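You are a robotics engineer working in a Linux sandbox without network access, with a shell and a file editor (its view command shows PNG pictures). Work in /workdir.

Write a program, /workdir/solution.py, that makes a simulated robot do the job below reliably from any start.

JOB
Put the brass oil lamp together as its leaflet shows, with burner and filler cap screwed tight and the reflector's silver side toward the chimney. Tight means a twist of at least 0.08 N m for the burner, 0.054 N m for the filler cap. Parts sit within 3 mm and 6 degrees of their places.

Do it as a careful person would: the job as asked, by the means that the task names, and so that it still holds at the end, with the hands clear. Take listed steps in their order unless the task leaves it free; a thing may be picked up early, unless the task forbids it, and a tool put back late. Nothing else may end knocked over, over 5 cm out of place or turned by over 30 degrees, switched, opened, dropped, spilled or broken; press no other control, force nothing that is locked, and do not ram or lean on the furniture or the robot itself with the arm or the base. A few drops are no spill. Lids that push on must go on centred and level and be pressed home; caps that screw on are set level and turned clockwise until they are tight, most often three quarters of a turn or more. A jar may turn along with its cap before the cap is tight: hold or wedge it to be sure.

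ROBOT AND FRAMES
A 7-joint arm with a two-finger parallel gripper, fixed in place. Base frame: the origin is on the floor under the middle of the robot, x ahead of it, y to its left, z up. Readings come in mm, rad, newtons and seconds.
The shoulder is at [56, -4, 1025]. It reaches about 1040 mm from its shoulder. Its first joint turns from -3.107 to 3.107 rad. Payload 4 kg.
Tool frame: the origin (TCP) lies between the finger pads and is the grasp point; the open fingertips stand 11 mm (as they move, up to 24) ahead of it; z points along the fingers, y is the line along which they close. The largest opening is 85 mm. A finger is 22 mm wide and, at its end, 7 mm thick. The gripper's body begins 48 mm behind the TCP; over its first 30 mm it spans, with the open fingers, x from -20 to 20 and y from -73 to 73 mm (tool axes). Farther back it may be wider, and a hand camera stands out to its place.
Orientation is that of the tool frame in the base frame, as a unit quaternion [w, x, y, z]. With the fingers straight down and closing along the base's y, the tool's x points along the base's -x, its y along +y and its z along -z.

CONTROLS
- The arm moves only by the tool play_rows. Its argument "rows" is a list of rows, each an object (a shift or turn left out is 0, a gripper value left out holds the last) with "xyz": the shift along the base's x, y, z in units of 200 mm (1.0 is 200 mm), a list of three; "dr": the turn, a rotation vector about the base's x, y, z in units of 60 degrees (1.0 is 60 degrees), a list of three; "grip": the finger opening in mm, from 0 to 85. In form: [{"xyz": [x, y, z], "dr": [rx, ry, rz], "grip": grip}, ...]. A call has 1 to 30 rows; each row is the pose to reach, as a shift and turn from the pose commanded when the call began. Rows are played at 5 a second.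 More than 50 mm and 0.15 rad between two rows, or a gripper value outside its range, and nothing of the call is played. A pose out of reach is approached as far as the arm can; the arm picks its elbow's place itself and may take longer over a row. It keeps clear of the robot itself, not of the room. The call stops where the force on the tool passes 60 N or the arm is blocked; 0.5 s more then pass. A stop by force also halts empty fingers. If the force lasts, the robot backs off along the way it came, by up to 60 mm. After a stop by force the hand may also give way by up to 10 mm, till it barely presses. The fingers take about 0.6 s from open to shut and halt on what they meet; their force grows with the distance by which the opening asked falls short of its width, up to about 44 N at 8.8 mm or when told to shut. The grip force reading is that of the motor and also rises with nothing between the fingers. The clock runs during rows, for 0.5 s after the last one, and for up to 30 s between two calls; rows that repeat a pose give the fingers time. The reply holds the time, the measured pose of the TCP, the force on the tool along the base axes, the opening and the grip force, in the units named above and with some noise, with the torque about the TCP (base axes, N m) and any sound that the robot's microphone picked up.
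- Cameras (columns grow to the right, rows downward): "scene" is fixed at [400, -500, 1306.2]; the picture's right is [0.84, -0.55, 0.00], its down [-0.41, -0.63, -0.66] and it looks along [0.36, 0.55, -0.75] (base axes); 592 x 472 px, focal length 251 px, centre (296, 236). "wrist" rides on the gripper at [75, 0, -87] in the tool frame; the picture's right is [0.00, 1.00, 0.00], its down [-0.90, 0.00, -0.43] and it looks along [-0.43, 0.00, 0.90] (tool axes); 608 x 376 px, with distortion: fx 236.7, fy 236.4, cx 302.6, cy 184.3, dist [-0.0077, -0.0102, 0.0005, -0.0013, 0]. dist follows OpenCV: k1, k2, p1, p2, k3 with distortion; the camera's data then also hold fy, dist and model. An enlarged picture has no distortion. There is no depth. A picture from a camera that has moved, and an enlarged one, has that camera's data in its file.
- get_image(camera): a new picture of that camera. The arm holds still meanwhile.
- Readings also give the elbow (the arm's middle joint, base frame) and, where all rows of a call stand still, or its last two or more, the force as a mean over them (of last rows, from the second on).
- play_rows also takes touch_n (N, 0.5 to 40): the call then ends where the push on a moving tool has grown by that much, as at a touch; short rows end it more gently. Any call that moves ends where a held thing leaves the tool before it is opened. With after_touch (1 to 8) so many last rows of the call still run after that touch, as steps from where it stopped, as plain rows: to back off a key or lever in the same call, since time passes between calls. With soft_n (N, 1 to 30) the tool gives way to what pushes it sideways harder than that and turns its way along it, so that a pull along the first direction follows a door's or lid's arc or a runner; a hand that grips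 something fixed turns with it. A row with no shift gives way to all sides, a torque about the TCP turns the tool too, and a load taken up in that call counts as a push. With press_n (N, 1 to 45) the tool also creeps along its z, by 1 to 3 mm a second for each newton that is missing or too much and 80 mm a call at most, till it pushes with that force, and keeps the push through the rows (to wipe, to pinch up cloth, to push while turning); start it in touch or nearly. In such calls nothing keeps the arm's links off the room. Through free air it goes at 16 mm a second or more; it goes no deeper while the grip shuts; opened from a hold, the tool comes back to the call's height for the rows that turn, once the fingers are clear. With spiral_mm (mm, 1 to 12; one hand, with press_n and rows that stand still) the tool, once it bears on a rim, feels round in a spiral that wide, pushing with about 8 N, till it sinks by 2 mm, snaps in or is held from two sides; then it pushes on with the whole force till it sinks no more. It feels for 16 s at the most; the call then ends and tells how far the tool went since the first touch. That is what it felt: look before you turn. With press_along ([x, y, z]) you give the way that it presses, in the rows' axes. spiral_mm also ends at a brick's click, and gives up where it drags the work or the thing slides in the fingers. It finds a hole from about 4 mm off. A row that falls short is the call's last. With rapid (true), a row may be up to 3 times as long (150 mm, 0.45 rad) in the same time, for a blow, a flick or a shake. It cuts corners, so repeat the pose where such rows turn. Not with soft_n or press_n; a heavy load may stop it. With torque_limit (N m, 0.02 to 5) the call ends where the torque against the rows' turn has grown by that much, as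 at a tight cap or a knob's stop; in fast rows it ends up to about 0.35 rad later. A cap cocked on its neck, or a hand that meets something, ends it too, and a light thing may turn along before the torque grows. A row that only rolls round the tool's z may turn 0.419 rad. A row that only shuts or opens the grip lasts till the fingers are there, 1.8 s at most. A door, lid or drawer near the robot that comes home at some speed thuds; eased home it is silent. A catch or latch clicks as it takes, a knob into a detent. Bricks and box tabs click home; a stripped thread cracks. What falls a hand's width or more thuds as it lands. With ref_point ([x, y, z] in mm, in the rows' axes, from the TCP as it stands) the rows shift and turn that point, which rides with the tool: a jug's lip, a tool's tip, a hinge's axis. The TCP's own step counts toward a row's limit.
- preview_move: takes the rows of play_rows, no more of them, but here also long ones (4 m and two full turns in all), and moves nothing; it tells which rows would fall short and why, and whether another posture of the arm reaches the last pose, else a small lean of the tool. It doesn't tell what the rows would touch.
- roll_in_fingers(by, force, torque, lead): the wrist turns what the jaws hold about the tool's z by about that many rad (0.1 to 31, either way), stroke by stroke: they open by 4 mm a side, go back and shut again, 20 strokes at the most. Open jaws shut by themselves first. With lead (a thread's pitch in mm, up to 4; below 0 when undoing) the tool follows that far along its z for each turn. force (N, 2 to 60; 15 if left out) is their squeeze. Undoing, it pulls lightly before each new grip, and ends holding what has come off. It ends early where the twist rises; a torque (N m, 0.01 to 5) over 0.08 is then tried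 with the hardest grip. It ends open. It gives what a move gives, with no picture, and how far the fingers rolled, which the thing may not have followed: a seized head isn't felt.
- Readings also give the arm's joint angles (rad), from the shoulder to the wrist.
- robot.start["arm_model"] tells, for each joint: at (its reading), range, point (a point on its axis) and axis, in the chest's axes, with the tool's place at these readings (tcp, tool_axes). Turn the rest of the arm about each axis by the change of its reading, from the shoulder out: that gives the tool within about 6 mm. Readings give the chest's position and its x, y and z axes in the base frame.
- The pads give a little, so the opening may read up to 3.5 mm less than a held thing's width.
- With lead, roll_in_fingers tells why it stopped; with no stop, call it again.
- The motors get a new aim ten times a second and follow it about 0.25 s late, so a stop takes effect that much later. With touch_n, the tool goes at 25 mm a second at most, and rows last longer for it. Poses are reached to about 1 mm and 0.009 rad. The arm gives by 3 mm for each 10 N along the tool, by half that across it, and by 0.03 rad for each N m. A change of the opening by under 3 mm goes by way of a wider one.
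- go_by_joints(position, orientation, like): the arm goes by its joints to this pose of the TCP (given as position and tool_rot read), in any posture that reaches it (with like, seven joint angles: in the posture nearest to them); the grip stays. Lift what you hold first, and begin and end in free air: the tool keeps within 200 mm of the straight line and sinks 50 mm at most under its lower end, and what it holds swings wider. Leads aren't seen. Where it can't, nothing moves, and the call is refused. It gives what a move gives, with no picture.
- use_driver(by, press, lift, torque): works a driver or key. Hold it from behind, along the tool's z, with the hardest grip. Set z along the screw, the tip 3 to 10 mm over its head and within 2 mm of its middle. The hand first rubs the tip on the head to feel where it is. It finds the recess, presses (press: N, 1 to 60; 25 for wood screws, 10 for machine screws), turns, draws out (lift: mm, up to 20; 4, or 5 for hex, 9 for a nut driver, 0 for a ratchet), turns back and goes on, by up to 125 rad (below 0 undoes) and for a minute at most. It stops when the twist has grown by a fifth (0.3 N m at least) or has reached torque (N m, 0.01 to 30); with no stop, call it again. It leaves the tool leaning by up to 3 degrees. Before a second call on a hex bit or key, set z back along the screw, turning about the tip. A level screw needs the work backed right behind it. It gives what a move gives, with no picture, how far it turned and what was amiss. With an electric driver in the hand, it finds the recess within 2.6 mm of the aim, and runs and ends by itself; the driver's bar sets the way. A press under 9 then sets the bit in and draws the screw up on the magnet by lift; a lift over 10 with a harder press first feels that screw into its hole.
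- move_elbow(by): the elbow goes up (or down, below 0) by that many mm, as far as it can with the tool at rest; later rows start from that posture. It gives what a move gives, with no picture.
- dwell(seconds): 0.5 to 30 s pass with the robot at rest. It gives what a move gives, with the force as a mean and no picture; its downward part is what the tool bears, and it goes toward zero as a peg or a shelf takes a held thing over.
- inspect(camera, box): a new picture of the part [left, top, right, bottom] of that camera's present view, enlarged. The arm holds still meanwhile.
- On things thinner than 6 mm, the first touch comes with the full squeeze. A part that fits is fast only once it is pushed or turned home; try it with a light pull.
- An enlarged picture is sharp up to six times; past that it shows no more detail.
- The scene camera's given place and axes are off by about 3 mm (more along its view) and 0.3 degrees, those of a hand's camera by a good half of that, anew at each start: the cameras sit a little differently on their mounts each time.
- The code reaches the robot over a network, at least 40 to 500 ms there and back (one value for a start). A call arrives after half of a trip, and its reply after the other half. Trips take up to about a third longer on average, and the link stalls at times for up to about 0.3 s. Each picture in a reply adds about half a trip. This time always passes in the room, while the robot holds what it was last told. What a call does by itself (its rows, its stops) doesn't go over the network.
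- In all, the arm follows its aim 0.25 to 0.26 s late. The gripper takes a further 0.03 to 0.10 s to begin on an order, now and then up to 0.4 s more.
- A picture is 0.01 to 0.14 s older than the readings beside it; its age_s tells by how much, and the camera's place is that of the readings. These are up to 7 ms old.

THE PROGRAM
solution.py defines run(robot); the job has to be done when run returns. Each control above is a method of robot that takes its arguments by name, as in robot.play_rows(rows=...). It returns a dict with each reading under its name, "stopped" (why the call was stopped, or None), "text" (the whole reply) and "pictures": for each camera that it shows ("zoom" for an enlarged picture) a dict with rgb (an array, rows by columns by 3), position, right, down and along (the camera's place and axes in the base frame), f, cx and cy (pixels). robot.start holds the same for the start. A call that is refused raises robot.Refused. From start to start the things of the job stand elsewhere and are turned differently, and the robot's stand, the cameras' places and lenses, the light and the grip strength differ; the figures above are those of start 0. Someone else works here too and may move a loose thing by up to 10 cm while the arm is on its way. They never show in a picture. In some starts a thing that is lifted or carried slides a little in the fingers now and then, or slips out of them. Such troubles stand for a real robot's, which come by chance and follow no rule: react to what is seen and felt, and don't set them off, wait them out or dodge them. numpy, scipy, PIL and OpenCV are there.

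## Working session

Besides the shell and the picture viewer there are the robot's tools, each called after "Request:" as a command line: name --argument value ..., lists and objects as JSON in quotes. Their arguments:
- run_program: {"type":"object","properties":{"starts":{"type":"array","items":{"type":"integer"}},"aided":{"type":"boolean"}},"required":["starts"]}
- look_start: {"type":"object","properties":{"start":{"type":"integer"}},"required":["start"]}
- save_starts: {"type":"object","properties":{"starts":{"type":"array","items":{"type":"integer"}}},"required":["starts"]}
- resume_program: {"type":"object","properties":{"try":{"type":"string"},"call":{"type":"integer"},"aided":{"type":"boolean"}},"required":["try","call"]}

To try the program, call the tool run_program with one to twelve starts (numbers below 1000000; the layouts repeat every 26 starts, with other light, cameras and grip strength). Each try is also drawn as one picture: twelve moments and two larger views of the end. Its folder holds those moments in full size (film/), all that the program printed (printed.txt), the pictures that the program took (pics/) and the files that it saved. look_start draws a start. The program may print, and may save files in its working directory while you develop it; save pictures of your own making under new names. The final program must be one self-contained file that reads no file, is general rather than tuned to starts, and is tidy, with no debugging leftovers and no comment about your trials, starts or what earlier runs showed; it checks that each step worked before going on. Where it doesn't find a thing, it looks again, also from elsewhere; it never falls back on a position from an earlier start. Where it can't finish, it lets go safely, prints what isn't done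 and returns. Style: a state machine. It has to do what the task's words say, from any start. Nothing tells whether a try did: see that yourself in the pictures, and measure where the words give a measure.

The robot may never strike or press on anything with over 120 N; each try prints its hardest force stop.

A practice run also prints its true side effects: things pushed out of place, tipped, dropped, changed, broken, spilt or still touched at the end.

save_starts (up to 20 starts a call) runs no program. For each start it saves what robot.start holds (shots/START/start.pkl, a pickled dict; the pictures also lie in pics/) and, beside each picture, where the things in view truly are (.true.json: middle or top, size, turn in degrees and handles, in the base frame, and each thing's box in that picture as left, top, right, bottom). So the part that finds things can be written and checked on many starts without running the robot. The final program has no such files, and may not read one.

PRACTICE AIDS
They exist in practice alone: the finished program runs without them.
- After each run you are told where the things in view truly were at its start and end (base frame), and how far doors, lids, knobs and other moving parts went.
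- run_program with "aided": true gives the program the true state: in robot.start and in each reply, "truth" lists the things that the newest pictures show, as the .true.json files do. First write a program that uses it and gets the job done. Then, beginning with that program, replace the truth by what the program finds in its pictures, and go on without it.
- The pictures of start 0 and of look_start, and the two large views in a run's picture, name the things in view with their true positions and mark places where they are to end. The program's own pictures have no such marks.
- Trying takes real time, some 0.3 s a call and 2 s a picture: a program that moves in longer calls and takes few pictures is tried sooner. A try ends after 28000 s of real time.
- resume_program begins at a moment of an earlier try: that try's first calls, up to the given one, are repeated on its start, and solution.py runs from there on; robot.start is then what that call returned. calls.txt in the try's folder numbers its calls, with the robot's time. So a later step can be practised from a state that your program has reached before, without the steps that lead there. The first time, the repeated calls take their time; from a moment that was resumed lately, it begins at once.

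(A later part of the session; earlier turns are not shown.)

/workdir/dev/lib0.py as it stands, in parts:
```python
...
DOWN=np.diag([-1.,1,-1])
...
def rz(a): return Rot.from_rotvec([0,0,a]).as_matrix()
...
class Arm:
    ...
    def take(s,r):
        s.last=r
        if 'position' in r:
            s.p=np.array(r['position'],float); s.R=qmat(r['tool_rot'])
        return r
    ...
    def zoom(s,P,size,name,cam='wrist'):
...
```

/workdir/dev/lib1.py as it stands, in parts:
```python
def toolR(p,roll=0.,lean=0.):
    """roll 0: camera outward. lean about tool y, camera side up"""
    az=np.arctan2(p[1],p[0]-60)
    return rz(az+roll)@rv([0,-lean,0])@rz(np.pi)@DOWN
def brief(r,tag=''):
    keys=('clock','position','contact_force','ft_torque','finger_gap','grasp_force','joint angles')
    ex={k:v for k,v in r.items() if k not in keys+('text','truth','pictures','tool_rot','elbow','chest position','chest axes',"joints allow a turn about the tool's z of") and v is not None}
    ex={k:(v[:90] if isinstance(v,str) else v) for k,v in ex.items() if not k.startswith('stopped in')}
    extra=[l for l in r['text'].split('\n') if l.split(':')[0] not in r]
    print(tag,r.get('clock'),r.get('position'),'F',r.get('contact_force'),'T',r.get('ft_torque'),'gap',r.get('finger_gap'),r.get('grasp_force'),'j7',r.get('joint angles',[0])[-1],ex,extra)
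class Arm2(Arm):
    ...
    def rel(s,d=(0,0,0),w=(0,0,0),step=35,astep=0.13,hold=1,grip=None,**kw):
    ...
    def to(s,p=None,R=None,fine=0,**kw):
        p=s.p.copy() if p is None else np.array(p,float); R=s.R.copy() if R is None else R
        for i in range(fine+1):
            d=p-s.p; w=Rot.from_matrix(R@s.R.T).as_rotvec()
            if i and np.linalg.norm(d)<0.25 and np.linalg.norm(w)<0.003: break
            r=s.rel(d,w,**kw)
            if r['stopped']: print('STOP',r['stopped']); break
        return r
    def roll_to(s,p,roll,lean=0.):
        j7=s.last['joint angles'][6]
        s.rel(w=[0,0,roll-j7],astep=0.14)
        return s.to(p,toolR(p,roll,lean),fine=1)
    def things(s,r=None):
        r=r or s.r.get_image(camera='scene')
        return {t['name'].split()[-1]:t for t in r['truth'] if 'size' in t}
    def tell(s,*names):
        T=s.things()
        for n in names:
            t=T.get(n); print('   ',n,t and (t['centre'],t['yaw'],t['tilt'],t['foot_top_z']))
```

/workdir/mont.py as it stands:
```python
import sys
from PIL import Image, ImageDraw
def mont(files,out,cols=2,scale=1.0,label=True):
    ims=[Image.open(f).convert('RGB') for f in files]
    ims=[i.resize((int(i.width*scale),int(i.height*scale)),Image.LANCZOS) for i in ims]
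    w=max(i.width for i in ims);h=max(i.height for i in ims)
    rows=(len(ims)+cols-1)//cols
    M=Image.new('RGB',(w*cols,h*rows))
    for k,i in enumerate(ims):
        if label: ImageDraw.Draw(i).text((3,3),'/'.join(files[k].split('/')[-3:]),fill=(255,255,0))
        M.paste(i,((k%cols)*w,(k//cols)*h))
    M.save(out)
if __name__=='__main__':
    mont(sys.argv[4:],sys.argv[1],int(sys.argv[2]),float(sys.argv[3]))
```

```bash
cd /workdir; d=$(ls -d runs/* | tail -1); cut -c1-230 $d/printed.txt | head -70
```

```text
open 48.3 [568.5, 31.1, 823.4] F [-0.2, -1.0, -0.1] T [-0.02, -0.03, 0.0] gap 36.2 0.1 j7 -1.625 {'mean force': [0.35, -0.54, 0.38]} []
 56.1 [568.8, 30.9, 824.3] F [0.4, -1.0, -0.6] T [-0.02, 0.02, -0.03] gap 36.2 0.2 j7 1.817 {} []
    cap ([568.0, 31.0, 805.0], 101.0, 0, [797.0, 812.0])
grip 57.8 [568.8, 30.7, 824.4] F [0.1, 0.1, 0.7] T [0.01, 0.02, 0.0] gap 24.5 35.0 j7 1.817 {'mean force': [-0.12, -0.53, 0.23]} []
turn 60.0 [568.6, 30.4, 824.3] F [-2.8, -0.3, 8.0] T [-0.02, 0.16, 0.01] gap 24.5 34.9 j7 1.501 {} []
    cap ([568.0, 31.0, 805.0], 81.0, 0, [797.0, 812.0])
    base ([535.0, 57.0, 777.0], 125.0, 0, [740.0, 814.0])
turn 62.5 [568.5, 30.2, 824.2] F [-2.7, -1.9, 7.9] T [-0.02, 0.08, 0.0] gap 24.5 34.9 j7 1.19 {} []
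    cap ([568.0, 31.0, 805.0], 61.0, 0, [797.0, 812.0])
    base ([535.0, 57.0, 777.0], 125.0, 0, [740.0, 814.0])
turn 65.0 [568.3, 30.2, 824.1] F [-5.0, -2.4, 8.4] T [0.0, 0.09, 0.0] gap 24.5 34.9 j7 0.892 {} []
    cap ([568.0, 31.0, 805.0], 41.0, 0, [797.0, 812.0])
    base ([535.0, 57.0, 777.0], 125.0, 0, [740.0, 814.0])
turn 67.5 [568.2, 30.3, 824.0] F [-6.0, -1.5, 8.8] T [0.04, 0.09, 0.01] gap 24.5 35.5 j7 0.597 {} []
    cap ([568.0, 31.0, 805.0], 21.0, 0, [797.0, 812.0])
    base ([535.0, 57.0, 777.0], 125.0, 0, [740.0, 814.0])
turn 70.0 [567.7, 30.4, 823.5] F [-5.3, -1.4, 8.9] T [-0.04, 0.04, 0.0] gap 24.5 35.0 j7 0.298 {} []
    cap ([568.0, 31.0, 805.0], 1.0, 0, [797.0, 812.0])
    base ([535.0, 57.0, 777.0], 125.0, 0, [740.0, 814.0])
turn 72.5 [567.7, 30.7, 823.4] F [-4.0, -0.5, 7.3] T [0.05, 0.12, 0.0] gap 24.5 35.1 j7 0.012 {} []
    cap ([568.0, 31.0, 804.0], -18.0, 0, [797.0, 812.0])
    base ([535.0, 57.0, 777.0], 125.0, 0, [740.0, 814.0])
turn 75.0 [567.6, 30.9, 823.3] F [-4.1, -0.4, 7.8] T [0.04, 0.05, 0.06] gap 24.5 35.3 j7 -0.276 {} []
    cap ([568.0, 31.0, 804.0], -38.0, 0, [797.0, 812.0])
    base ([535.0, 57.0, 777.0], 125.0, 0, [740.0, 814.0])
turn 77.5 [567.9, 31.3, 823.3] F [-4.4, 0.2, 6.3] T [-0.01, 0.04, 0.03] gap 24.5 35.1 j7 -0.555 {} []
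    cap ([569.0, 31.0, 804.0], -58.0, 0, [797.0, 812.0])
    base ([535.0, 57.0, 777.0], 126.0, 0, [740.0, 814.0])
turn 80.0 [568.1, 31.5, 823.2] F [-5.4, -0.2, 8.1] T [0.02, 0.08, -0.02] gap 24.5 34.8 j7 -0.833 {} []
    cap ([569.0, 31.0, 804.0], -78.0, 0, [797.0, 812.0])
    base ([536.0, 57.0, 777.0], 126.0, 0, [740.0, 814.0])
turn 82.5 [568.3, 31.6, 823.0] F [-4.2, 0.7, 7.9] T [0.04, 0.07, 0.01] gap 24.5 34.5 j7 -1.114 {} []
    cap ([569.0, 31.0, 804.0], -97.0, 0, [797.0, 812.0])
    base ([536.0, 57.0, 777.0], 126.0, 0, [740.0, 814.0])
turn 85.0 [568.4, 31.5, 823.0] F [-4.3, 1.1, 8.6] T [0.01, 0.07, 0.01] gap 24.5 34.5 j7 -1.384 {} []
    cap ([569.0, 31.0, 804.0], -117.0, 0, [797.0, 812.0])
    base ([536.0, 57.0, 777.0], 126.0, 0, [740.0, 814.0])
turn 87.5 [568.6, 31.5, 822.9] F [-2.5, 0.7, 7.2] T [0.03, 0.09, -0.01] gap 24.5 35.1 j7 -1.662 {} []
    cap ([569.0, 31.0, 804.0], -137.0, 0, [796.0, 811.0])
    base ([536.0, 57.0, 777.0], 126.0, 0, [740.0, 814.0])
turn 90.0 [568.7, 31.5, 822.8] F [-2.3, -0.2, 7.0] T [0.05, 0.1, 0.0] gap 24.5 34.4 j7 -1.937 {} []
    cap ([569.0, 31.0, 804.0], -157.0, 0, [796.0, 811.0])
    base ([536.0, 57.0, 777.0], 126.0, 0, [740.0, 814.0])
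turn 92.5 [569.3, 31.4, 822.4] F [-2.7, -0.3, 8.5] T [0.05, 0.07, 0.0] gap 24.5 35.3 j7 -2.21 {} []
    cap ([569.0, 31.0, 804.0], -176.0, 0, [796.0, 811.0])
    base ([536.0, 57.0, 777.0], 126.0, 0, [740.0, 814.0])
dwell 93.9 [569.3, 31.4, 822.3] F [-2.8, 0.3, 9.9] T [0.01, 0.07, -0.02] gap 24.5 34.4 j7 -2.21 {'mean force': [-2.88, 0.56, 8.86]} []
dwell 95.1 [569.3, 31.4, 822.3] F [-2.2, 0.6, 7.9] T [-0.04, 0.09, -0.01] gap 24.5 34.5 j7 -2.21 {'mean force': [-2.68, 0.55, 9.07]} []
dwell 96.2 [569.3, 31.4, 822.3] F [-3.4, -0.2, 8.6] T [0.03, 0.07, -0.04] gap 24.5 34.8 j7 -2.21 {'mean force': [-3.03, 0.57, 8.94]} []
more 97.3 [569.3, 31.4, 822.3] F [-3.5, 0.3, 9.1] T [-0.01, 0.1, -0.01] gap 24.5 35.0 j7 -2.225 {} []
    cap ([569.0, 31.0, 804.0], -177.0, 0, [796.0, 811.0])
    base ([536.0, 57.0, 777.0], 126.0, 0, [740.0, 814.0])
dwell 98.7 [569.3, 31.4, 822.4] F [-3.4, 1.3, 8.8] T [-0.03, 0.01, -0.01] gap 24.5 34.4 j7 -2.225 {'mean force': [-2.86, 0.93, 9.1]} []
dwell 99.8 [569.3, 31.4, 822.4] F [-2.7, 0.7, 8.7] T [-0.05, 0.05, 0.01] gap 24.5 35.0 j7 -2.225 {'mean force': [-3.04, 0.78, 9.0]} []
dwell 101.0 [569.3, 31.4, 822.4] F [-3.0, 1.0, 9.7] T [-0.03, 0.03, -0.06] gap 24.5 34.8 j7 -2.227 {'mean force': [-2.69, 0.94, 8.97]} []
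more 102.0 [569.3, 31.4, 822.3] F [-3.3, 1.2, 9.1] T [-0.01, 0.06, 0.01] gap 24.5 34.7 j7 -2.239 {} []
    cap ([569.0, 31.0, 804.0], -178.0, 0, [796.0, 811.0])
    base ([536.0, 57.0, 777.0], 126.0, 0, [740.0, 814.0])
dwell 103.4 [569.3, 31.3, 822.4] F [-2.8, 0.6, 8.8] T [-0.04, 0.04, -0.02] gap 24.5 34.9 j7 -2.239 {'mean force': [-2.8, 1.03, 8.76]} []
dwell 104.6 [569.2, 31.3, 822.4] F [-2.9, 1.2, 8.8] T [-0.03, 0.02, -0.01] gap 24.5 34.5 j7 -2.239 {'mean force': [-2.74, 0.85, 8.71]} []
dwell 105.7 [569.3, 31.3, 822.4] F [-2.9, 1.5, 8.4] T [-0.02, 0.02, -0.01] gap 24.5 34.5 j7 -2.239 {'mean force': [-2.76, 1.12, 8.66]} []
more 106.8 [569.3, 31.2, 822.3] F [-2.6, 0.4, 6.6] T [0.01, 0.07, 0.0] gap 24.5 34.9 j7 -2.258 {} []
    cap ([569.0, 31.0, 804.0], -179.0, 0, [796.0, 811.0])
    base ([536.0, 57.0, 777.0], 126.0, 0, [740.0, 814.0])
open 108.7 [569.4, 31.3, 823.2] F [0.5, -0.1, 1.5] T [0.08, 0.05, 0.01] gap 35.5 0.1 j7 -2.26 {'mean force': [0.32, -0.57, 1.13]} []
    cap ([569.0, 31.0, 804.0], -179.0, 0, [796.0, 811.0])
    base ([536.0, 57.0, 777.0], 126.0, 0, [740.0, 814.0])
[0.3, 0, 0] [-0.1  0.1 -0.4] [0.  0.  0.1]
[0.3, 0, 0] [ 0.9 -0.2  0.4] [ 0.1  0.  -0.1]
[0.3, 0, 0] [0.  0.  0.1] [0. 0. 0.]
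```

```bash
cd /workdir; grep -n "108\.\|106\.8" runs/010_start5/calls.txt | head -3; python3 - <<'E'
s=open('dev/lib1.py').read()
s=s.replace("""        for n in names:
            t=T.get(n); print('   ',n,t and (t['centre'],t['yaw'],t['tilt'],t['foot_top_z']))""","""        print('   ',' | '.join(f"{n} {[int(v) for v in T[n]['centre']]} y{T[n]['yaw']:.0f} t{T[n]['tilt']} z{T[n]['foot_top_z'][0]:.0f}" for n in names if n in T))""")
open('dev/lib1.py','w').write(s)
E
cat > dev/e6.py <<'E'
def run(robot):
    a=Arm2(robot); a.grip=36
    p=a.p.copy()
    a.rel([0,0,25]); a.rel(w=[0,0,4.6],astep=.4); R=a.R
    brief(a.to(p+[0,0,2],toolR(p,2.6),fine=1)); a.tell('cap')
    brief(a.rel(grip=0,hold=2),'grip')
    for i in range(10):
        brief(a.rel(w=[0,0,-0.5],astep=0.05,press_n=8,torque_limit=0.1),'turn'); a.tell('cap','base')
        if a.last['stopped']: break
    for i in range(4):
        print([a.take(robot.dwell(seconds=0.5))['ft_torque'][2] for k in range(4)])
        brief(a.rel(w=[0,0,-0.03],press_n=8),'more'); a.tell('cap','base')
    brief(a.rel(grip=36,hold=1),'open')
    r=a.take(robot.roll_in_fingers(by=2,force=30,torque=0.1,lead=2)); print(r['text']); a.tell('cap','base')
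E
cat dev/lib0.py dev/lib1.py dev/e6.py > solution.py
```

```text
88:88 106.8 s play_rows
90:90 108.7 s play_rows
```

```bash
cd /workdir; cat > show.sh <<'E'
#!/bin/bash
d=$(ls -d /workdir/runs/* | tail -1); echo $d; cut -c1-${1:-230} $d/printed.txt
E
chmod +x show.sh; sed -n 44,48p runs/010_start5/calls.txt; tail -3 runs/010_start5/calls.txt
```

```text
44 56.1 s play_rows
45 56.2 s get_image
46 57.8 s play_rows
47 60.0 s play_rows
48 60.2 s get_image
150 168.6 s dwell
151 169.4 s play_rows
152 170.6 s dwell
```

Request:
resume_program --try "runs/010_start5" --call 90 --aided true

```text
start 5: the program ran to its end; ended at 177 s after 47 calls; force stops 0; side effects: none; picture: runs/011_start5/film.png
truly, at the start (base frame, mm): lamp base middle [535.0, 57.0, 777.0], turned 126.0 degrees; round wick middle [521.0, 211.0, 767.0], turned -83.0 degrees; flame dome middle [534.0, -190.0, 757.0], turned -2.0 degrees; round reflector middle [571.0, 217.0, 803.0], turned -83.0 degrees; glass chimney middle [648.0, -125.0, 822.0], turned 131.0 degrees; filler cap middle [528.0, -65.0, 747.0], turned -64.0 degrees; burner middle [441.0, -136.0, 762.0], turned 93.0 degrees; lamp parts block middle [516.0, 210.0, 751.0], turned -83.0 degrees; oil lamp leaflet middle [845.0, -11.0, 873.0], turned -101.0 degrees
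truly, at the end (base frame, mm): lamp base middle [537.0, 58.0, 777.0], turned 121.0 degrees; flame dome middle [534.0, -190.0, 757.0], turned -2.0 degrees; round reflector middle [571.0, 217.0, 803.0], turned -83.0 degrees; glass chimney middle [648.0, -125.0, 822.0], turned 131.0 degrees; filler cap middle [568.0, 30.0, 803.0], turned 0.0 degrees; burner middle [441.0, -136.0, 762.0], turned 93.0 degrees; lamp parts block middle [516.0, 210.0, 751.0], turned -83.0 degrees; oil lamp leaflet middle [845.0, -11.0, 873.0], turned -101.0 degrees; painted rose tin middle [640.0, -295.0, 751.0], turned 0.0 degrees; brown mailer left inner wall middle [530.0, -394.0, 741.0], turned to -0.0 degrees (shut 90.0, open 0.0)
truly, parts that move: brown mailer left inner wall turns from 90 (shut) to 0 (open) degrees: -0 at the start, -0 to -0 on the way, -0 at the end
base [536, 57, 777] y125 t0 z740
turn 127.7 [568.4, 30.4, 824.2] F [-2.8, 0.6, 7.8] T [0.01, 0.06, 0.01] gap 24.3 34.7 j7 0.503 {} []
    cap [569, 31, 803] y101 t0 z796 | base [536, 57, 777] y125 t0 z740
turn 130.8 [568.2, 30.6, 823.9] F [-3.0, 1.3, 9.4] T [-0.01, 0.03, 0.01] gap 24.3 34.9 j7 0.087 {} []
    cap [569, 31, 803] y72 t0 z796 | base [536, 57, 777] y125 t0 z740
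turn 133.9 [568.0, 31.0, 823.7] F [-3.2, 0.9, 8.4] T [0.01, 0.05, -0.02] gap 24.3 34.8 j7 -0.321 {} []
    cap [569, 31, 803] y44 t0 z796 | base [536, 57, 777] y125 t0 z740
turn 137.8 [567.9, 31.3, 823.8] F [-3.7, 1.6, 8.0] T [-0.04, 0.05, 0.1] gap 24.3 34.8 j7 -0.716 {} []
    cap [569, 31, 803] y16 t0 z796 | base [536, 57, 777] y125 t0 z740
turn 139.9 [568.1, 31.4, 823.6] F [0.8, 0.9, -0.2] T [-0.04, 0.1, -0.05] gap 23.5 34.8 j7 -0.894 {'stopped': 'stopped in row 5: the torque grew by the amount asked; the commanded pose is now the measu'} []
    cap [569, 31, 803] y5 t0 z796 | base [536, 57, 777] y125 t0 z740
[-0.09, -0.06, -0.03, -0.04]
more 145.8 [568.2, 31.5, 823.5] F [-2.2, -0.2, 8.6] T [-0.04, 0.08, 0.22] gap 24.1 34.5 j7 -0.908 {} []
    cap [569, 31, 803] y4 t0 z796 | base [536, 57, 777] y125 t0 z740
[0.19, 0.12, 0.11, 0.03]
more 151.7 [568.2, 31.4, 823.3] F [-1.6, 0.3, 7.5] T [-0.01, 0.0, 0.34] gap 24.1 34.8 j7 -0.927 {} []
    cap [569, 31, 803] y4 t0 z796 | base [536, 57, 777] y125 t0 z740
[0.28, 0.25, 0.22, 0.16]
more 157.6 [568.1, 31.2, 823.1] F [-1.2, -0.3, 7.5] T [-0.07, 0.09, 0.4] gap 24.1 34.5 j7 -0.949 {} []
    cap [569, 31, 803] y4 t0 z796 | base [536, 57, 777] y125 t0 z740
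[0.39, 0.3, 0.32, 0.28]
more 163.6 [568.4, 31.1, 822.9] F [-2.4, -0.2, 8.6] T [-0.09, 0.05, 0.34] gap 24.6 35.0 j7 -0.977 {} []
    cap [569, 31, 803] y4 t0 z796 | base [536, 57, 777] y125 t0 z740
open 165.4 [568.4, 31.0, 822.9] F [-0.4, -0.2, -0.1] T [-0.02, -0.03, 0.02] gap 36.3 0.0 j7 -0.976 {'mean force': [0.06, -0.02, 0.23]} []
clock: 176.6
position: [568.2, 30.4, 822.9]
tool_rot: [-0.001, 0.945, -0.326, -0.002]
contact_force: [-0.6, 0.3, 0.3]
mean force: [-0.11, -0.07, 0.25]
ft_torque: [0.0, 0.02, -0.02]
finger_gap: 37.3
grasp_force: 0.0
joint angles: [-0.159, 0.752, -0.354, 1.574, 0.311, 0.874, -0.974]
elbow: [342.0, -48.8, 1333.7]
chest position: [0.0, -0.1, 1024.9]
chest axes: [[1.0, 0.0, 0.0], [0.0, 1.0, 0.0], [0.0, 0.0, 1.0]]
fingers rolled: 0.0
strokes: 2
stopped: the twist at the wrist rose to the torque asked for
    cap [568, 30, 803] y0 t0 z796 | base [537, 58, 777] y121 t0 z740
```

```bash
cd /workdir; tail -1 runs/011_start5/calls.txt; cat > dev/e7.py <<'E'
def run(robot):
    a=Arm2(robot); a.grip=36; a.rel([0,0,80]); T=a.things()
    B=np.array(T['base']['centre']); by=np.radians(T['base']['yaw'])
    c=np.array(T['burner']['centre'],float)
    a.grip=72
    brief(a.roll_to([c[0],c[1],900],1.5)); R=toolR(c,1.5)
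    a.zoom(c+[0,0,10],70,'b0')
    brief(a.to([c[0],c[1],786.5],R,fine=1))
    brief(a.rel(grip=0,hold=3),'grip')
    brief(a.rel([0,0,80],hold=8),'lift'); a.tell('burner')
    a.zoom(a.p-[0,0,15],80,'heldz')
    a.to([B[0],B[1],870],toolR(B,2.6))
    brief(a.to([B[0],B[1],857],toolR(B,2.6),fine=1)); a.zoom(a.p-[0,0,35],90,'over')
    brief(a.rel([0,0,-20],step=1,touch_n=3),'touch'); a.tell('burner','base')
    tot=0
    for s in range(4):
        for i in range(4):
            R0=a.R; brief(a.rel(w=[0,0,-1.25],astep=0.1,press_n=8,torque_limit=0.12),'turn'); a.tell('burner','base'); tot+=Rot.from_matrix(R0@a.R.T).as_rotvec()[2]
            if a.last['stopped']: break
        if a.last['stopped']: break
        a.rel(grip=64); a.rel(w=[0,0,5],astep=.4);  brief(a.rel(grip=0,hold=2),'grip')
    print('total',tot)
    for i in range(4):
        brief(a.rel(w=[0,0,-0.025],press_n=8),'more'); a.tell('burner','base')
        if a.last['ft_torque'][2]>.25: break
    a.rel(grip=64); a.rel([0,0,60]); a.zoom(B+[0,0,50],110,'done')
E
cat dev/lib0.py dev/lib1.py dev/e7.py > solution.py
```

```text
137 176.8 s get_image
```

Request:
resume_program --try "runs/011_start5" --call 137 --aided true

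```text
start 5: the program ran to its end; ended at 285 s after 64 calls; force stops 0; side effects: none; picture: runs/012_start5/film.png
truly, at the start (base frame, mm): lamp base middle [535.0, 57.0, 777.0], turned 126.0 degrees; round wick middle [521.0, 211.0, 767.0], turned -83.0 degrees; flame dome middle [534.0, -190.0, 757.0], turned -2.0 degrees; round reflector middle [571.0, 217.0, 803.0], turned -83.0 degrees; glass chimney middle [648.0, -125.0, 822.0], turned 131.0 degrees; filler cap middle [528.0, -65.0, 747.0], turned -64.0 degrees; burner middle [441.0, -136.0, 762.0], turned 93.0 degrees; lamp parts block middle [516.0, 210.0, 751.0], turned -83.0 degrees; oil lamp leaflet middle [845.0, -11.0, 873.0], turned -101.0 degrees
truly, at the end (base frame, mm): lamp base middle [537.0, 58.0, 777.0], turned 122.0 degrees; flame dome middle [534.0, -190.0, 757.0], turned -2.0 degrees; round reflector middle [571.0, 217.0, 803.0], turned -83.0 degrees; glass chimney middle [648.0, -125.0, 822.0], turned 131.0 degrees; filler cap middle [569.0, 30.0, 803.0], turned 1.0 degrees; burner middle [537.0, 58.0, 820.0], turned 7.0 degrees; lamp parts block middle [516.0, 210.0, 751.0], turned -83.0 degrees; oil lamp leaflet middle [845.0, -11.0, 873.0], turned -101.0 degrees; painted rose tin middle [640.0, -295.0, 751.0], turned 0.0 degrees
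truly, parts that move: brown mailer left inner wall turns from 90 (shut) to 0 (open) degrees: -0 at the start, -0 to -0 on the way, -0 at the end; brown mailer left wall top turns from 90 (shut) to 0 (open) degrees: -0 at the start, -0 to -0 on the way, -0 at the end; brown mailer left outer wall turns from 90 (shut) to 0 (open) degrees: -0 at the start, -0 to -0 on the way, -0 at the end; brown mailer left back ear turns from 90 (shut) to 0 (open) degrees: 0 at the start, 0 to 0 on the way, 0 at the end; brown mailer left lid wing turns from 90 (shut) to 0 (open) degrees: 0 at the start, 0 to 0 on the way, 0 at the end
36.9, 57.5, 840.7] F [-3.3, -0.5, 8.1] T [-0.01, 0.08, 0.02] gap 53.2 32.6 j7 -0.323 {} []
    burner [537, 58, 822] y116 t0 z799 | base [537, 58, 777] y122 t0 z740
turn 238.8 [537.0, 57.6, 840.4] F [-2.7, -0.9, 7.5] T [-0.06, 0.14, 0.0] gap 53.2 33.1 j7 -1.312 {} []
    burner [537, 58, 821] y45 t0 z799 | base [537, 58, 777] y122 t0 z740
turn 242.4 [537.1, 57.9, 840.1] F [-2.0, -1.4, 7.6] T [-0.04, 0.12, -0.02] gap 53.2 32.5 j7 -2.3 {} []
    burner [537, 58, 821] y-27 t0 z798 | base [537, 58, 777] y122 t0 z740
grip 250.8 [537.1, 57.5, 835.8] F [0.5, -0.2, 0.4] T [-0.02, 0.01, -0.01] gap 54.3 34.9 j7 1.658 {'mean force': [0.15, -0.01, 0.17]} []
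turn 254.3 [537.1, 57.5, 835.5] F [-1.8, -0.5, 8.5] T [0.01, 0.06, -0.01] gap 54.3 34.5 j7 0.504 {} []
    burner [537, 58, 821] y-99 t0 z798 | base [537, 58, 777] y122 t0 z740
turn 258.0 [537.1, 57.6, 835.3] F [-3.1, -0.4, 7.2] T [0.01, 0.15, 0.02] gap 54.3 34.7 j7 -0.586 {} []
    burner [537, 58, 820] y-170 t0 z798 | base [537, 58, 777] y122 t0 z740
turn 261.7 [537.1, 57.7, 835.0] F [-3.2, -1.7, 7.6] T [0.02, 0.11, 0.02] gap 54.3 34.7 j7 -1.611 {} []
    burner [537, 58, 820] y118 t0 z798 | base [537, 58, 777] y122 t0 z740
turn 265.4 [537.2, 57.7, 834.6] F [-2.9, 0.4, 7.0] T [-0.01, 0.08, 0.02] gap 54.3 34.6 j7 -2.583 {} []
    burner [537, 58, 820] y46 t0 z797 | base [537, 58, 777] y122 t0 z740
grip 274.0 [537.1, 57.9, 830.3] F [-0.1, 0.5, 1.1] T [0.01, -0.03, 0.0] gap 53.7 34.7 j7 1.696 {'mean force': [0.26, 0.55, -0.17]} []
turn 276.6 [537.1, 57.5, 829.6] F [0.5, -0.5, -0.4] T [-0.01, 0.01, -0.11] gap 53.0 32.8 j7 1.101 {'stopped': 'stopped in row 8: the torque grew by the amount asked; the commanded pose is now the measu'} []
    burner [537, 58, 820] y13 t0 z797 | base [537, 58, 777] y122 t0 z740
total 15.652452097715338
more 277.9 [537.1, 57.5, 829.6] F [-2.0, -0.9, 10.7] T [0.03, 0.11, 0.11] gap 53.0 32.6 j7 1.086 {} []
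    burner [537, 58, 820] y12 t0 z797 | base [537, 58, 777] y122 t0 z740
more 279.2 [537.1, 57.5, 829.6] F [-0.8, -1.0, 7.2] T [0.01, 0.11, 0.14] gap 53.0 32.2 j7 1.065 {} []
    burner [537, 58, 820] y10 t0 z797 | base [537, 58, 777] y122 t0 z740
more 280.5 [537.1, 57.5, 829.6] F [-1.4, -0.5, 7.1] T [0.05, 0.09, 0.13] gap 53.0 32.7 j7 1.042 {} []
    burner [537, 58, 820] y9 t0 z797 | base [537, 58, 777] y122 t0 z740
more 281.8 [537.1, 57.5, 829.6] F [-1.7, -0.4, 8.5] T [0.04, 0.11, 0.15] gap 53.0 32.9 j7 1.016 {} []
    burner [537, 58, 820] y7 t0 z797 | base [537, 58, 777] y122 t0 z740
```

```bash
cd /workdir; ./show.sh 200; d=$(ls -d runs/* | tail -1); python3 mont.py m.png 2 1 $d/{b0,heldz,over,done}.png
```

```text
/workdir/runs/012_start5
 187.0 [441.7, -135.6, 899.9] F [0.1, 0.5, 0.1] T [0.02, -0.03, -0.01] gap 72.6 0.1 j7 0.949 {} []
 190.1 [441.0, -136.3, 787.5] F [0.6, 0.1, -0.8] T [-0.01, -0.01, 0.01] gap 72.6 0.0 j7 0.745 {} []
grip 191.8 [441.2, -136.0, 786.7] F [0.3, -0.5, 0.1] T [-0.02, 0.05, -0.01] gap 54.7 34.8 j7 0.745 {'mean force': [-0.06, 0.04, -0.03]} []
lift 194.6 [440.6, -136.7, 867.0] F [0.2, 0.2, -0.8] T [0.02, 0.01, -0.02] gap 54.7 34.5 j7 0.892 {'mean force': [-0.05, 0.06, -0.47]} []
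    burner [441, -137, 843] y93 t0 z820
 200.8 [537.1, 56.9, 857.4] F [-0.2, 0.6, -1.0] T [0.05, 0.04, 0.0] gap 54.7 34.6 j7 1.848 {} []
touch 204.1 [536.9, 57.5, 847.5] F [-0.4, -0.1, -2.1] T [0.1, -0.06, -0.01] gap 54.7 34.8 j7 1.838 {'stopped': 'stopped in row 12: the force on the tool changed by as much as was asked; the commanded 
    burner [537, 58, 823] y-177 t0 z801 | base [537, 58, 777] y122 t0 z740
turn 207.8 [536.8, 57.4, 847.1] F [-2.3, -0.6, 7.9] T [0.0, 0.11, -0.01] gap 54.7 34.6 j7 0.777 {} []
    burner [537, 58, 823] y111 t0 z801 | base [537, 58, 777] y122 t0 z740
turn 211.5 [536.8, 57.4, 846.9] F [-2.6, 0.4, 7.3] T [0.0, 0.08, 0.01] gap 54.7 34.6 j7 -0.234 {} []
    burner [537, 58, 823] y40 t0 z800 | base [537, 58, 777] y122 t0 z740
turn 215.2 [536.9, 57.6, 846.6] F [-2.9, -0.5, 7.1] T [-0.03, 0.14, -0.01] gap 54.7 34.5 j7 -1.237 {} []
    burner [537, 58, 822] y-32 t0 z800 | base [537, 58, 777] y122 t0 z740
turn 218.9 [536.9, 57.8, 846.0] F [-1.0, -0.7, 6.8] T [-0.06, 0.11, 0.05] gap 54.7 34.9 j7 -2.236 {} []
    burner [537, 58, 822] y-104 t0 z800 | base [537, 58, 777] y122 t0 z740
grip 227.9 [537.5, 57.4, 841.8] F [-0.6, 0.7, 0.1] T [0.03, -0.05, 0.01] gap 54.0 34.3 j7 1.784 {'mean force': [-0.3, 0.07, 0.15]} []
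turn 231.3 [536.8, 57.0, 841.2] F [-1.7, -0.9, 7.2] T [0.01, 0.07, -0.03] gap 53.7 33.8 j7 0.705 {} []
    burner [537, 58, 822] y-174 t0 z799 | base [537, 58, 777] y122 t0 z740
turn 235.1 [536.9, 57.5, 840.7] F [-3.3, -0.5, 8.1] T [-0.01, 0.08, 0.02] gap 53.2 32.6 j7 -0.323 {} []
    burner [537, 58, 822] y116 t0 z799 | base [537, 58, 777] y122 t0 z740
turn 238.8 [537.0, 57.6, 840.4] F [-2.7, -0.9, 7.5] T [-0.06, 0.14, 0.0] gap 53.2 33.1 j7 -1.312 {} []
    burner [537, 58, 821] y45 t0 z799 | base [537, 58, 777] y122 t0 z740
turn 242.4 [537.1, 57.9, 840.1] F [-2.0, -1.4, 7.6] T [-0.04, 0.12, -0.02] gap 53.2 32.5 j7 -2.3 {} []
    burner [537, 58, 821] y-27 t0 z798 | base [537, 58, 777] y122 t0 z740
grip 250.8 [537.1, 57.5, 835.8] F [0.5, -0.2, 0.4] T [-0.02, 0.01, -0.01] gap 54.3 34.9 j7 1.658 {'mean force': [0.15, -0.01, 0.17]} []
turn 254.3 [537.1, 57.5, 835.5] F [-1.8, -0.5, 8.5] T [0.01, 0.06, -0.01] gap 54.3 34.5 j7 0.504 {} []
    burner [537, 58, 821] y-99 t0 z798 | base [537, 58, 777] y122 t0 z740
turn 258.0 [537.1, 57.6, 835.3] F [-3.1, -0.4, 7.2] T [0.01, 0.15, 0.02] gap 54.3 34.7 j7 -0.586 {} []
    burner [537, 58, 820] y-170 t0 z798 | base [537, 58, 777] y122 t0 z740
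turn 261.7 [537.1, 57.7, 835.0] F [-3.2, -1.7, 7.6] T [0.02, 0.11, 0.02] gap 54.3 34.7 j7 -1.611 {} []
    burner [537, 58, 820] y118 t0 z798 | base [537, 58, 777] y122 t0 z740
turn 265.4 [537.2, 57.7, 834.6] F [-2.9, 0.4, 7.0] T [-0.01, 0.08, 0.02] gap 54.3 34.6 j7 -2.583 {} []
    burner [537, 58, 820] y46 t0 z797 | base [537, 58, 777] y122 t0 z740
grip 274.0 [537.1, 57.9, 830.3] F [-0.1, 0.5, 1.1] T [0.01, -0.03, 0.0] gap 53.7 34.7 j7 1.696 {'mean force': [0.26, 0.55, -0.17]} []
turn 276.6 [537.1, 57.5, 829.6] F [0.5, -0.5, -0.4] T [-0.01, 0.01, -0.11] gap 53.0 32.8 j7 1.101 {'stopped': 'stopped in row 8: the torque grew by the amount asked; the commanded pose is now the meas
    burner [537, 58, 820] y13 t0 z797 | base [537, 58, 777] y122 t0 z740
total 15.652452097715338
more 277.9 [537.1, 57.5, 829.6] F [-2.0, -0.9, 10.7] T [0.03, 0.11, 0.11] gap 53.0 32.6 j7 1.086 {} []
    burner [537, 58, 820] y12 t0 z797 | base [537, 58, 777] y122 t0 z740
more 279.2 [537.1, 57.5, 829.6] F [-0.8, -1.0, 7.2] T [0.01, 0.11, 0.14] gap 53.0 32.2 j7 1.065 {} []
    burner [537, 58, 820] y10 t0 z797 | base [537, 58, 777] y122 t0 z740
more 280.5 [537.1, 57.5, 829.6] F [-1.4, -0.5, 7.1] T [0.05, 0.09, 0.13] gap 53.0 32.7 j7 1.042 {} []
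    burner [537, 58, 820] y9 t0 z797 | base [537, 58, 777] y122 t0 z740
more 281.8 [537.1, 57.5, 829.6] F [-1.7, -0.4, 8.5] T [0.04, 0.11, 0.15] gap 53.0 32.9 j7 1.016 {} []
    burner [537, 58, 820] y7 t0 z797 | base [537, 58, 777] y122 t0 z740
```

View /workdir/m.png

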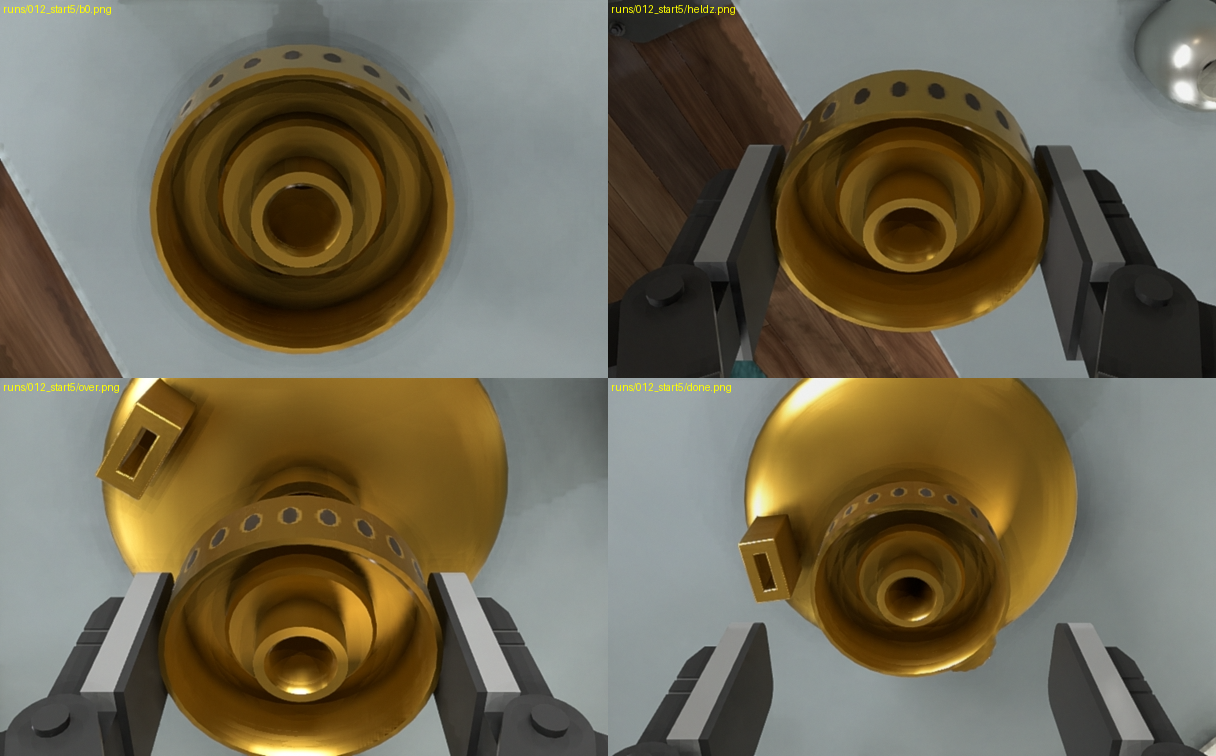

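```bash
cd /workdir; tail -4 runs/012_start5/calls.txt; cat > dev/e8.py <<'E'
def run(robot):
    a=Arm2(robot); a.grip=0
    for i in range(6):
        brief(a.rel(w=[0,0,-0.06],astep=.02,press_n=8),'more'); a.tell('burner','base')
    a.rel([0,0,4]);a.rel(grip=64); a.rel([0,0,120]); T=a.things(); print(T.keys())
    B=np.array(T['base']['centre']); by=np.radians(T['base']['yaw'])
    # wick
    c=np.array([521,211,767.]); a.grip=30
    R=rz(np.radians(7+180))@DOWN
    a.to([c[0],c[1],950],R); a.to([c[0],c[1],880],R); a.zoom(c,70,'w0')
    brief(a.to([c[0],c[1],800],R,fine=1))
    brief(a.rel(grip=0,hold=3),'grip')
    brief(a.rel([0,0,110]),'lift'); a.tell('wick')
    a.to([B[0],B[1],910],toolR(B,0))
    brief(a.to([B[0],B[1],904],toolR(B,0),fine=1)); a.zoom(a.p-[0,0,40],70,'w1')
    brief(a.rel([0,0,-45],step=2,touch_n=3),'touch'); a.tell('wick','burner')
    brief(a.rel(press_n=10,hold=5),'press'); a.tell('wick','burner')
    a.rel([0,0,4]);a.rel(grip=25); a.rel([0,0,50]); a.tell('wick'); a.zoom(B+[0,0,65],70,'w2')
    # dome
    c=np.array(T['dome']['centre'],float); a.grip=56; R=toolR(c,0.5)
    a.to([c[0],c[1],900],R); a.zoom(c,60,'d0')
    brief(a.to([c[0],c[1],775],R,fine=1))
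    brief(a.rel(grip=0,hold=3),'grip')
    brief(a.rel([0,0,130]),'lift'); a.tell('dome')
    brief(a.to([B[0],B[1],900],toolR(B,0),fine=1)); a.zoom(a.p-[0,0,25],70,'d1')
    brief(a.rel([0,0,-45],step=2,touch_n=3),'touch'); a.tell('dome','burner')
    brief(a.rel(press_n=10,hold=5),'press'); a.tell('dome','burner')
    a.rel([0,0,4]);a.rel(grip=46); a.rel([0,0,60]); a.tell('dome','wick'); a.zoom(B+[0,0,65],70,'d2')
E
cat dev/lib0.py dev/lib1.py dev/e8.py > solution.py
```

```text
198 281.9 s get_image
199 283.7 s play_rows
200 285.0 s play_rows
201 285.1 s inspect
```

Request:
resume_program --try "runs/012_start5" --call 198 --aided true

```text
start 5: the program ran to its end; ended at 345 s after 56 calls; force stops 0; side effects: none; picture: runs/013_start5/film.png
truly, at the start (base frame, mm): lamp base middle [535.0, 57.0, 777.0], turned 126.0 degrees; round wick middle [521.0, 211.0, 767.0], turned -83.0 degrees; flame dome middle [534.0, -190.0, 757.0], turned -2.0 degrees; round reflector middle [571.0, 217.0, 803.0], turned -83.0 degrees; glass chimney middle [648.0, -125.0, 822.0], turned 131.0 degrees; filler cap middle [528.0, -65.0, 747.0], turned -64.0 degrees; burner middle [441.0, -136.0, 762.0], turned 93.0 degrees; lamp parts block middle [516.0, 210.0, 751.0], turned -83.0 degrees; oil lamp leaflet middle [845.0, -11.0, 873.0], turned -101.0 degrees
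truly, at the end (base frame, mm): lamp base middle [538.0, 58.0, 777.0], turned 109.0 degrees; round wick middle [538.0, 58.0, 832.0], turned -81.0 degrees; flame dome middle [538.0, 58.0, 844.0], turned -5.0 degrees; round reflector middle [571.0, 217.0, 803.0], turned -83.0 degrees; glass chimney middle [648.0, -125.0, 822.0], turned 131.0 degrees; filler cap middle [562.0, 24.0, 803.0], turned -12.0 degrees; burner middle [538.0, 58.0, 820.0], turned -10.0 degrees; lamp parts block middle [516.0, 210.0, 751.0], turned -83.0 degrees; oil lamp leaflet middle [845.0, -11.0, 873.0], turned -101.0 degrees; painted rose tin middle [640.0, -295.0, 751.0], turned 0.0 degrees
truly, parts that move: brown mailer left inner wall turns from 90 (shut) to 0 (open) degrees: -0 at the start, -0 to -0 on the way, -0 at the end; brown mailer left wall top turns from 90 (shut) to 0 (open) degrees: -0 at the start, -0 to -0 on the way, -0 at the end; brown mailer left outer wall turns from 90 (shut) to 0 (open) degrees: -0 at the start, -0 to -0 on the way, -0 at the end; brown mailer left back ear turns from 90 (shut) to 0 (open) degrees: 0 at the start, 0 to 0 on the way, 0 at the end; brown mailer left lid wing turns from 90 (shut) to 0 (open) degrees: 0 at the start, 0 to 0 on the way, 0 at the end; brown mailer lid turns from 90 (shut) to 0 (open) degrees: -0 at the start, -0 to -0 on the way, -0 at the end; brown mailer tuck flap turns from 90 (shut) to 0 (open) degrees: -0 at the start, -0 to -0 on the way, -0 at the end
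7 | base [538, 58, 777] y116 t0 z740
more 289.9 [538.3, 58.0, 830.6] F [-0.8, -0.7, 7.9] T [-0.06, -0.14, 0.5] gap 52.9 32.4 j7 0.77 {} []
    burner [538, 59, 820] y-6 t0 z797 | base [538, 59, 777] y113 t0 z740
more 291.6 [538.2, 57.8, 830.5] F [-0.3, 0.7, 9.6] T [0.04, 0.1, 0.55] gap 52.9 32.6 j7 0.724 {} []
    burner [538, 58, 820] y-9 t0 z797 | base [538, 58, 777] y110 t0 z740
dict_keys(['base', 'dome', 'reflector', 'chimney', 'cap', 'burner', 'block', 'leaflet', 'tin'])
 303.7 [520.9, 211.4, 799.8] F [-0.4, -0.8, 0.0] T [0.02, 0.0, 0.01] gap 30.0 0.1 j7 -0.876 {} []
grip 305.6 [520.9, 211.5, 799.9] F [0.5, -0.6, 0.0] T [0.04, -0.02, 0.02] gap 10.3 34.7 j7 -0.876 {'mean force': [-0.12, -0.11, 0.01]} []
lift 307.2 [520.3, 211.0, 910.7] F [0.3, -0.6, 0.7] T [-0.02, 0.01, -0.03] gap 10.3 34.5 j7 -0.778 {} []
    wick [521, 211, 878] y-82 t1 z855
 311.4 [538.1, 57.4, 904.1] F [0.1, -0.3, -0.3] T [0.01, 0.01, 0.0] gap 10.3 34.3 j7 -0.504 {} []
touch 314.5 [537.8, 58.0, 887.7] F [0.1, 0.1, -0.3] T [0.0, -0.01, -0.03] gap 10.3 35.2 j7 -0.518 {'stopped': 'stopped in row 10: the force on the tool changed by as much as was asked; the commanded po'} []
    wick [538, 58, 855] y-82 t0 z832 | burner [538, 58, 820] y-10 t0 z797
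press 316.6 [537.9, 57.8, 866.0] F [-0.5, 0.0, 2.0] T [-0.04, 0.03, 0.02] gap 10.3 34.9 j7 -0.538 {'mean force': [-0.41, -0.01, 0.32]} []
    wick [538, 58, 834] y-82 t0 z810 | burner [538, 58, 820] y-10 t0 z797
    wick [538, 58, 832] y-81 t0 z808
 326.5 [534.1, -190.2, 774.8] F [0.1, -0.3, 0.3] T [-0.01, -0.02, 0.02] gap 56.0 0.1 j7 -0.119 {} []
grip 328.4 [534.1, -190.4, 774.8] F [-0.3, -0.3, -0.5] T [0.0, -0.02, -0.02] gap 36.6 35.0 j7 -0.119 {'mean force': [0.07, 0.2, 0.03]} []
lift 330.0 [533.9, -189.5, 903.9] F [0.5, -0.3, -0.1] T [0.01, -0.02, 0.01] gap 36.6 34.6 j7 -0.005 {} []
    dome [534, -189, 886] y-2 t0 z869
 333.8 [537.7, 57.9, 899.4] F [0.0, -0.1, 0.4] T [-0.02, -0.03, 0.02] gap 36.6 34.5 j7 -0.499 {} []
touch 338.9 [538.7, 57.5, 864.0] F [0.4, -0.1, 1.1] T [-0.04, 0.02, 0.0] gap 36.6 34.8 j7 -0.534 {'stopped': 'stopped in row 20: the force on the tool changed by as much as was asked; the commanded po'} []
    dome [539, 58, 846] y-2 t2 z828 | burner [538, 58, 820] y-10 t0 z797
press 340.9 [538.7, 57.6, 863.5] F [-2.4, -0.8, 10.1] T [-0.06, 0.04, -0.01] gap 36.4 35.0 j7 -0.538 {'mean force': [-2.33, -0.51, 8.34]} []
    dome [539, 58, 846] y-2 t2 z828 | burner [538, 58, 820] y-10 t0 z797
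    dome [538, 58, 844] y-5 t0 z827
```

```bash
cd /workdir; ./show.sh 150 | head -22; d=$(ls -d runs/* | tail -1); python3 mont.py m.png 3 1 $d/{w0,w1,w2,d0,d1,d2}.png; tail -1 $d/calls.txt
```

```text
/workdir/runs/013_start5
more 283.1 [537.8, 56.8, 831.5] F [-2.1, -1.2, 8.8] T [-0.01, 0.06, 0.15] gap 53.2 32.6 j7 0.977 {} []
    burner [537, 58, 820] y4 t0 z797 | base [537, 58, 777] y122 t0 z740
more 284.8 [537.8, 56.9, 831.3] F [-0.7, -1.2, 8.2] T [0.02, 0.09, 0.46] gap 52.6 32.1 j7 0.935 {} []
    burner [537, 58, 820] y2 t0 z797 | base [537, 58, 777] y122 t0 z740
more 286.5 [537.7, 57.7, 830.8] F [0.1, 1.0, 8.9] T [-0.01, 0.09, 0.65] gap 52.6 32.2 j7 0.885 {} []
    burner [537, 58, 820] y0 t0 z797 | base [537, 58, 777] y119 t0 z740
more 288.2 [538.2, 57.7, 830.6] F [-2.1, -0.7, 7.4] T [-0.07, -0.12, 0.46] gap 52.6 31.7 j7 0.826 {} []
    burner [538, 58, 820] y-3 t0 z797 | base [538, 58, 777] y116 t0 z740
more 289.9 [538.3, 58.0, 830.6] F [-0.8, -0.7, 7.9] T [-0.06, -0.14, 0.5] gap 52.9 32.4 j7 0.77 {} []
    burner [538, 59, 820] y-6 t0 z797 | base [538, 59, 777] y113 t0 z740
more 291.6 [538.2, 57.8, 830.5] F [-0.3, 0.7, 9.6] T [0.04, 0.1, 0.55] gap 52.9 32.6 j7 0.724 {} []
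    burner [538, 58, 820] y-9 t0 z797 | base [538, 58, 777] y110 t0 z740
dict_keys(['base', 'dome', 'reflector', 'chimney', 'cap', 'burner', 'block', 'leaflet', 'tin'])
 303.7 [520.9, 211.4, 799.8] F [-0.4, -0.8, 0.0] T [0.02, 0.0, 0.01] gap 30.0 0.1 j7 -0.876 {} []
grip 305.6 [520.9, 211.5, 799.9] F [0.5, -0.6, 0.0] T [0.04, -0.02, 0.02] gap 10.3 34.7 j7 -0.876 {'mean force': [-0.12, -0.11, 0.01]} []
lift 307.2 [520.3, 211.0, 910.7] F [0.3, -0.6, 0.7] T [-0.02, 0.01, -0.03] gap 10.3 34.5 j7 -0.778 {} []
    wick [521, 211, 878] y-82 t1 z855
 311.4 [538.1, 57.4, 904.1] F [0.1, -0.3, -0.3] T [0.01, 0.01, 0.0] gap 10.3 34.3 j7 -0.504 {} []
touch 314.5 [537.8, 58.0, 887.7] F [0.1, 0.1, -0.3] T [0.0, -0.01, -0.03] gap 10.3 35.2 j7 -0.518 {'stopped': 'stopped in row 10: the force on the too
    wick [538, 58, 855] y-82 t0 z832 | burner [538, 58, 820] y-10 t0 z797
press 316.6 [537.9, 57.8, 866.0] F [-0.5, 0.0, 2.0] T [-0.04, 0.03, 0.02] gap 10.3 34.9 j7 -0.538 {'mean force': [-0.41, -0.01, 0.32]} []
254 345.2 s inspect
```

View /workdir/m.png

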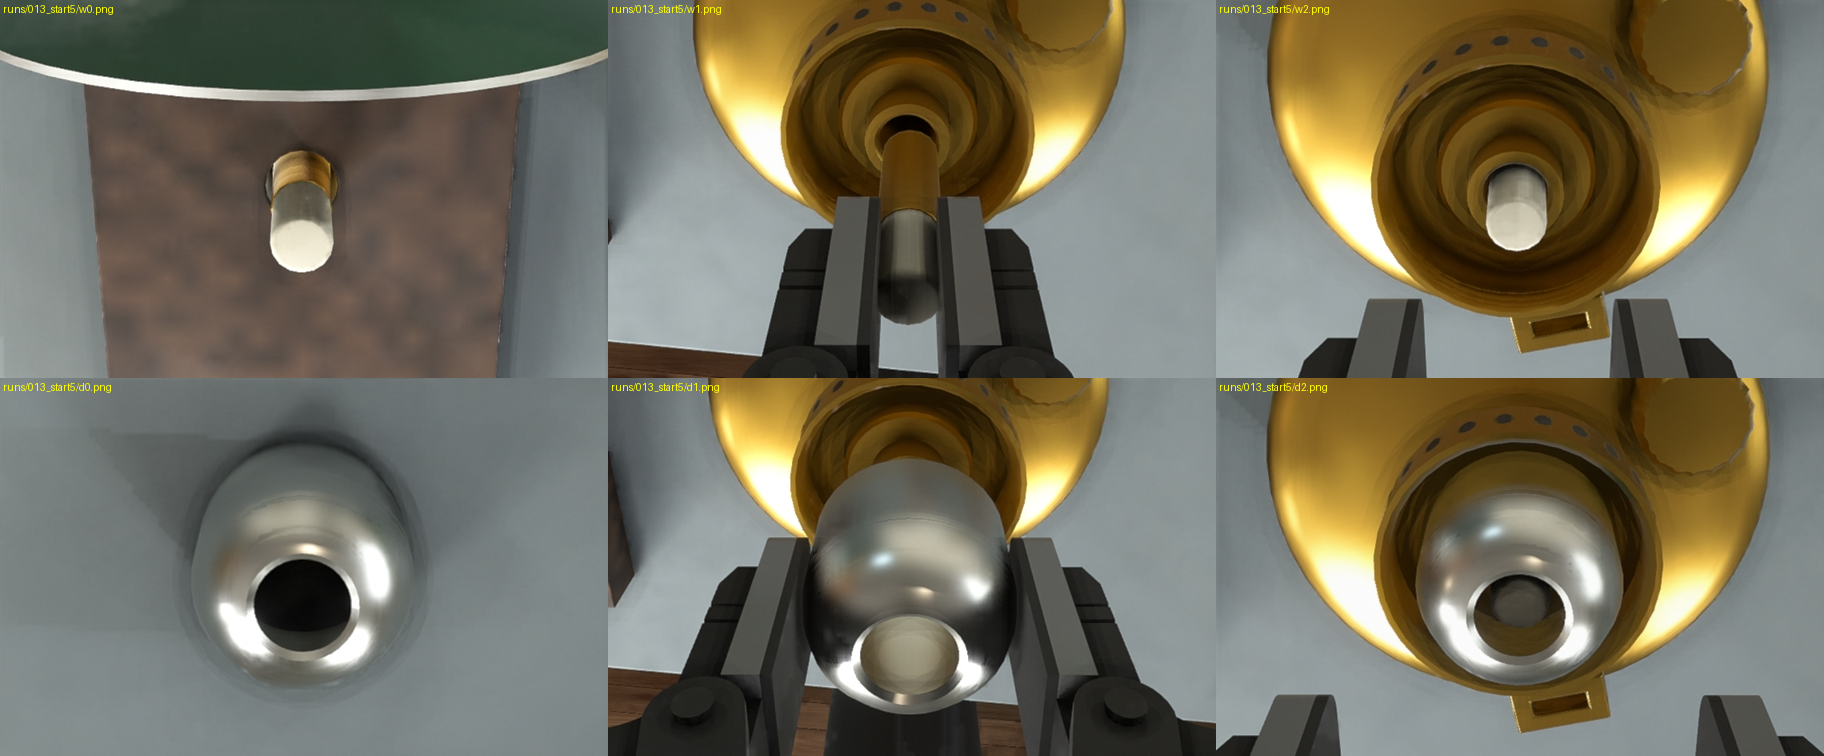

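```bash
cd /workdir; cat > dev/e9.py <<'E'
def run(robot):
    a=Arm2(robot); a.grip=0; T=a.things()
    B=np.array(T['base']['centre']); by=np.radians(T['base']['yaw'])
    a.rel(grip=0); a.to([B[0],B[1],892],fine=1); brief(a.rel([0,0,-15],step=1.5,touch_n=3),'touch'); brief(a.rel(press_n=20,hold=6),'press'); a.tell('dome','wick'); a.rel([0,0,60])
    c=np.array(T['reflector']['centre'],float); y=np.radians(T['reflector']['yaw']); a.grip=34
    R=rz(y)@DOWN
    a.to([c[0],c[1],960],R); a.zoom(c+[0,0,30],130,'r0')
    brief(a.to([c[0],c[1],850],R,fine=1)); a.zoom(a.p,110,'r1')
    for g in (20,12,8,5,0): brief(a.rel(grip=g,hold=2),'grip'); a.tell('reflector')
    brief(a.rel([0,0,12]),'lift');brief(a.rel([0,0,100]),'lift'); a.tell('reflector'); a.zoom(a.p+[0,0,-40],110,'r2'); print(a.R.round(3))
    a.zoom(a.p+[0,0,-50],150,'r3','scene')
E
cat dev/lib0.py dev/lib1.py dev/e9.py > solution.py
```

```text
(no output)
```

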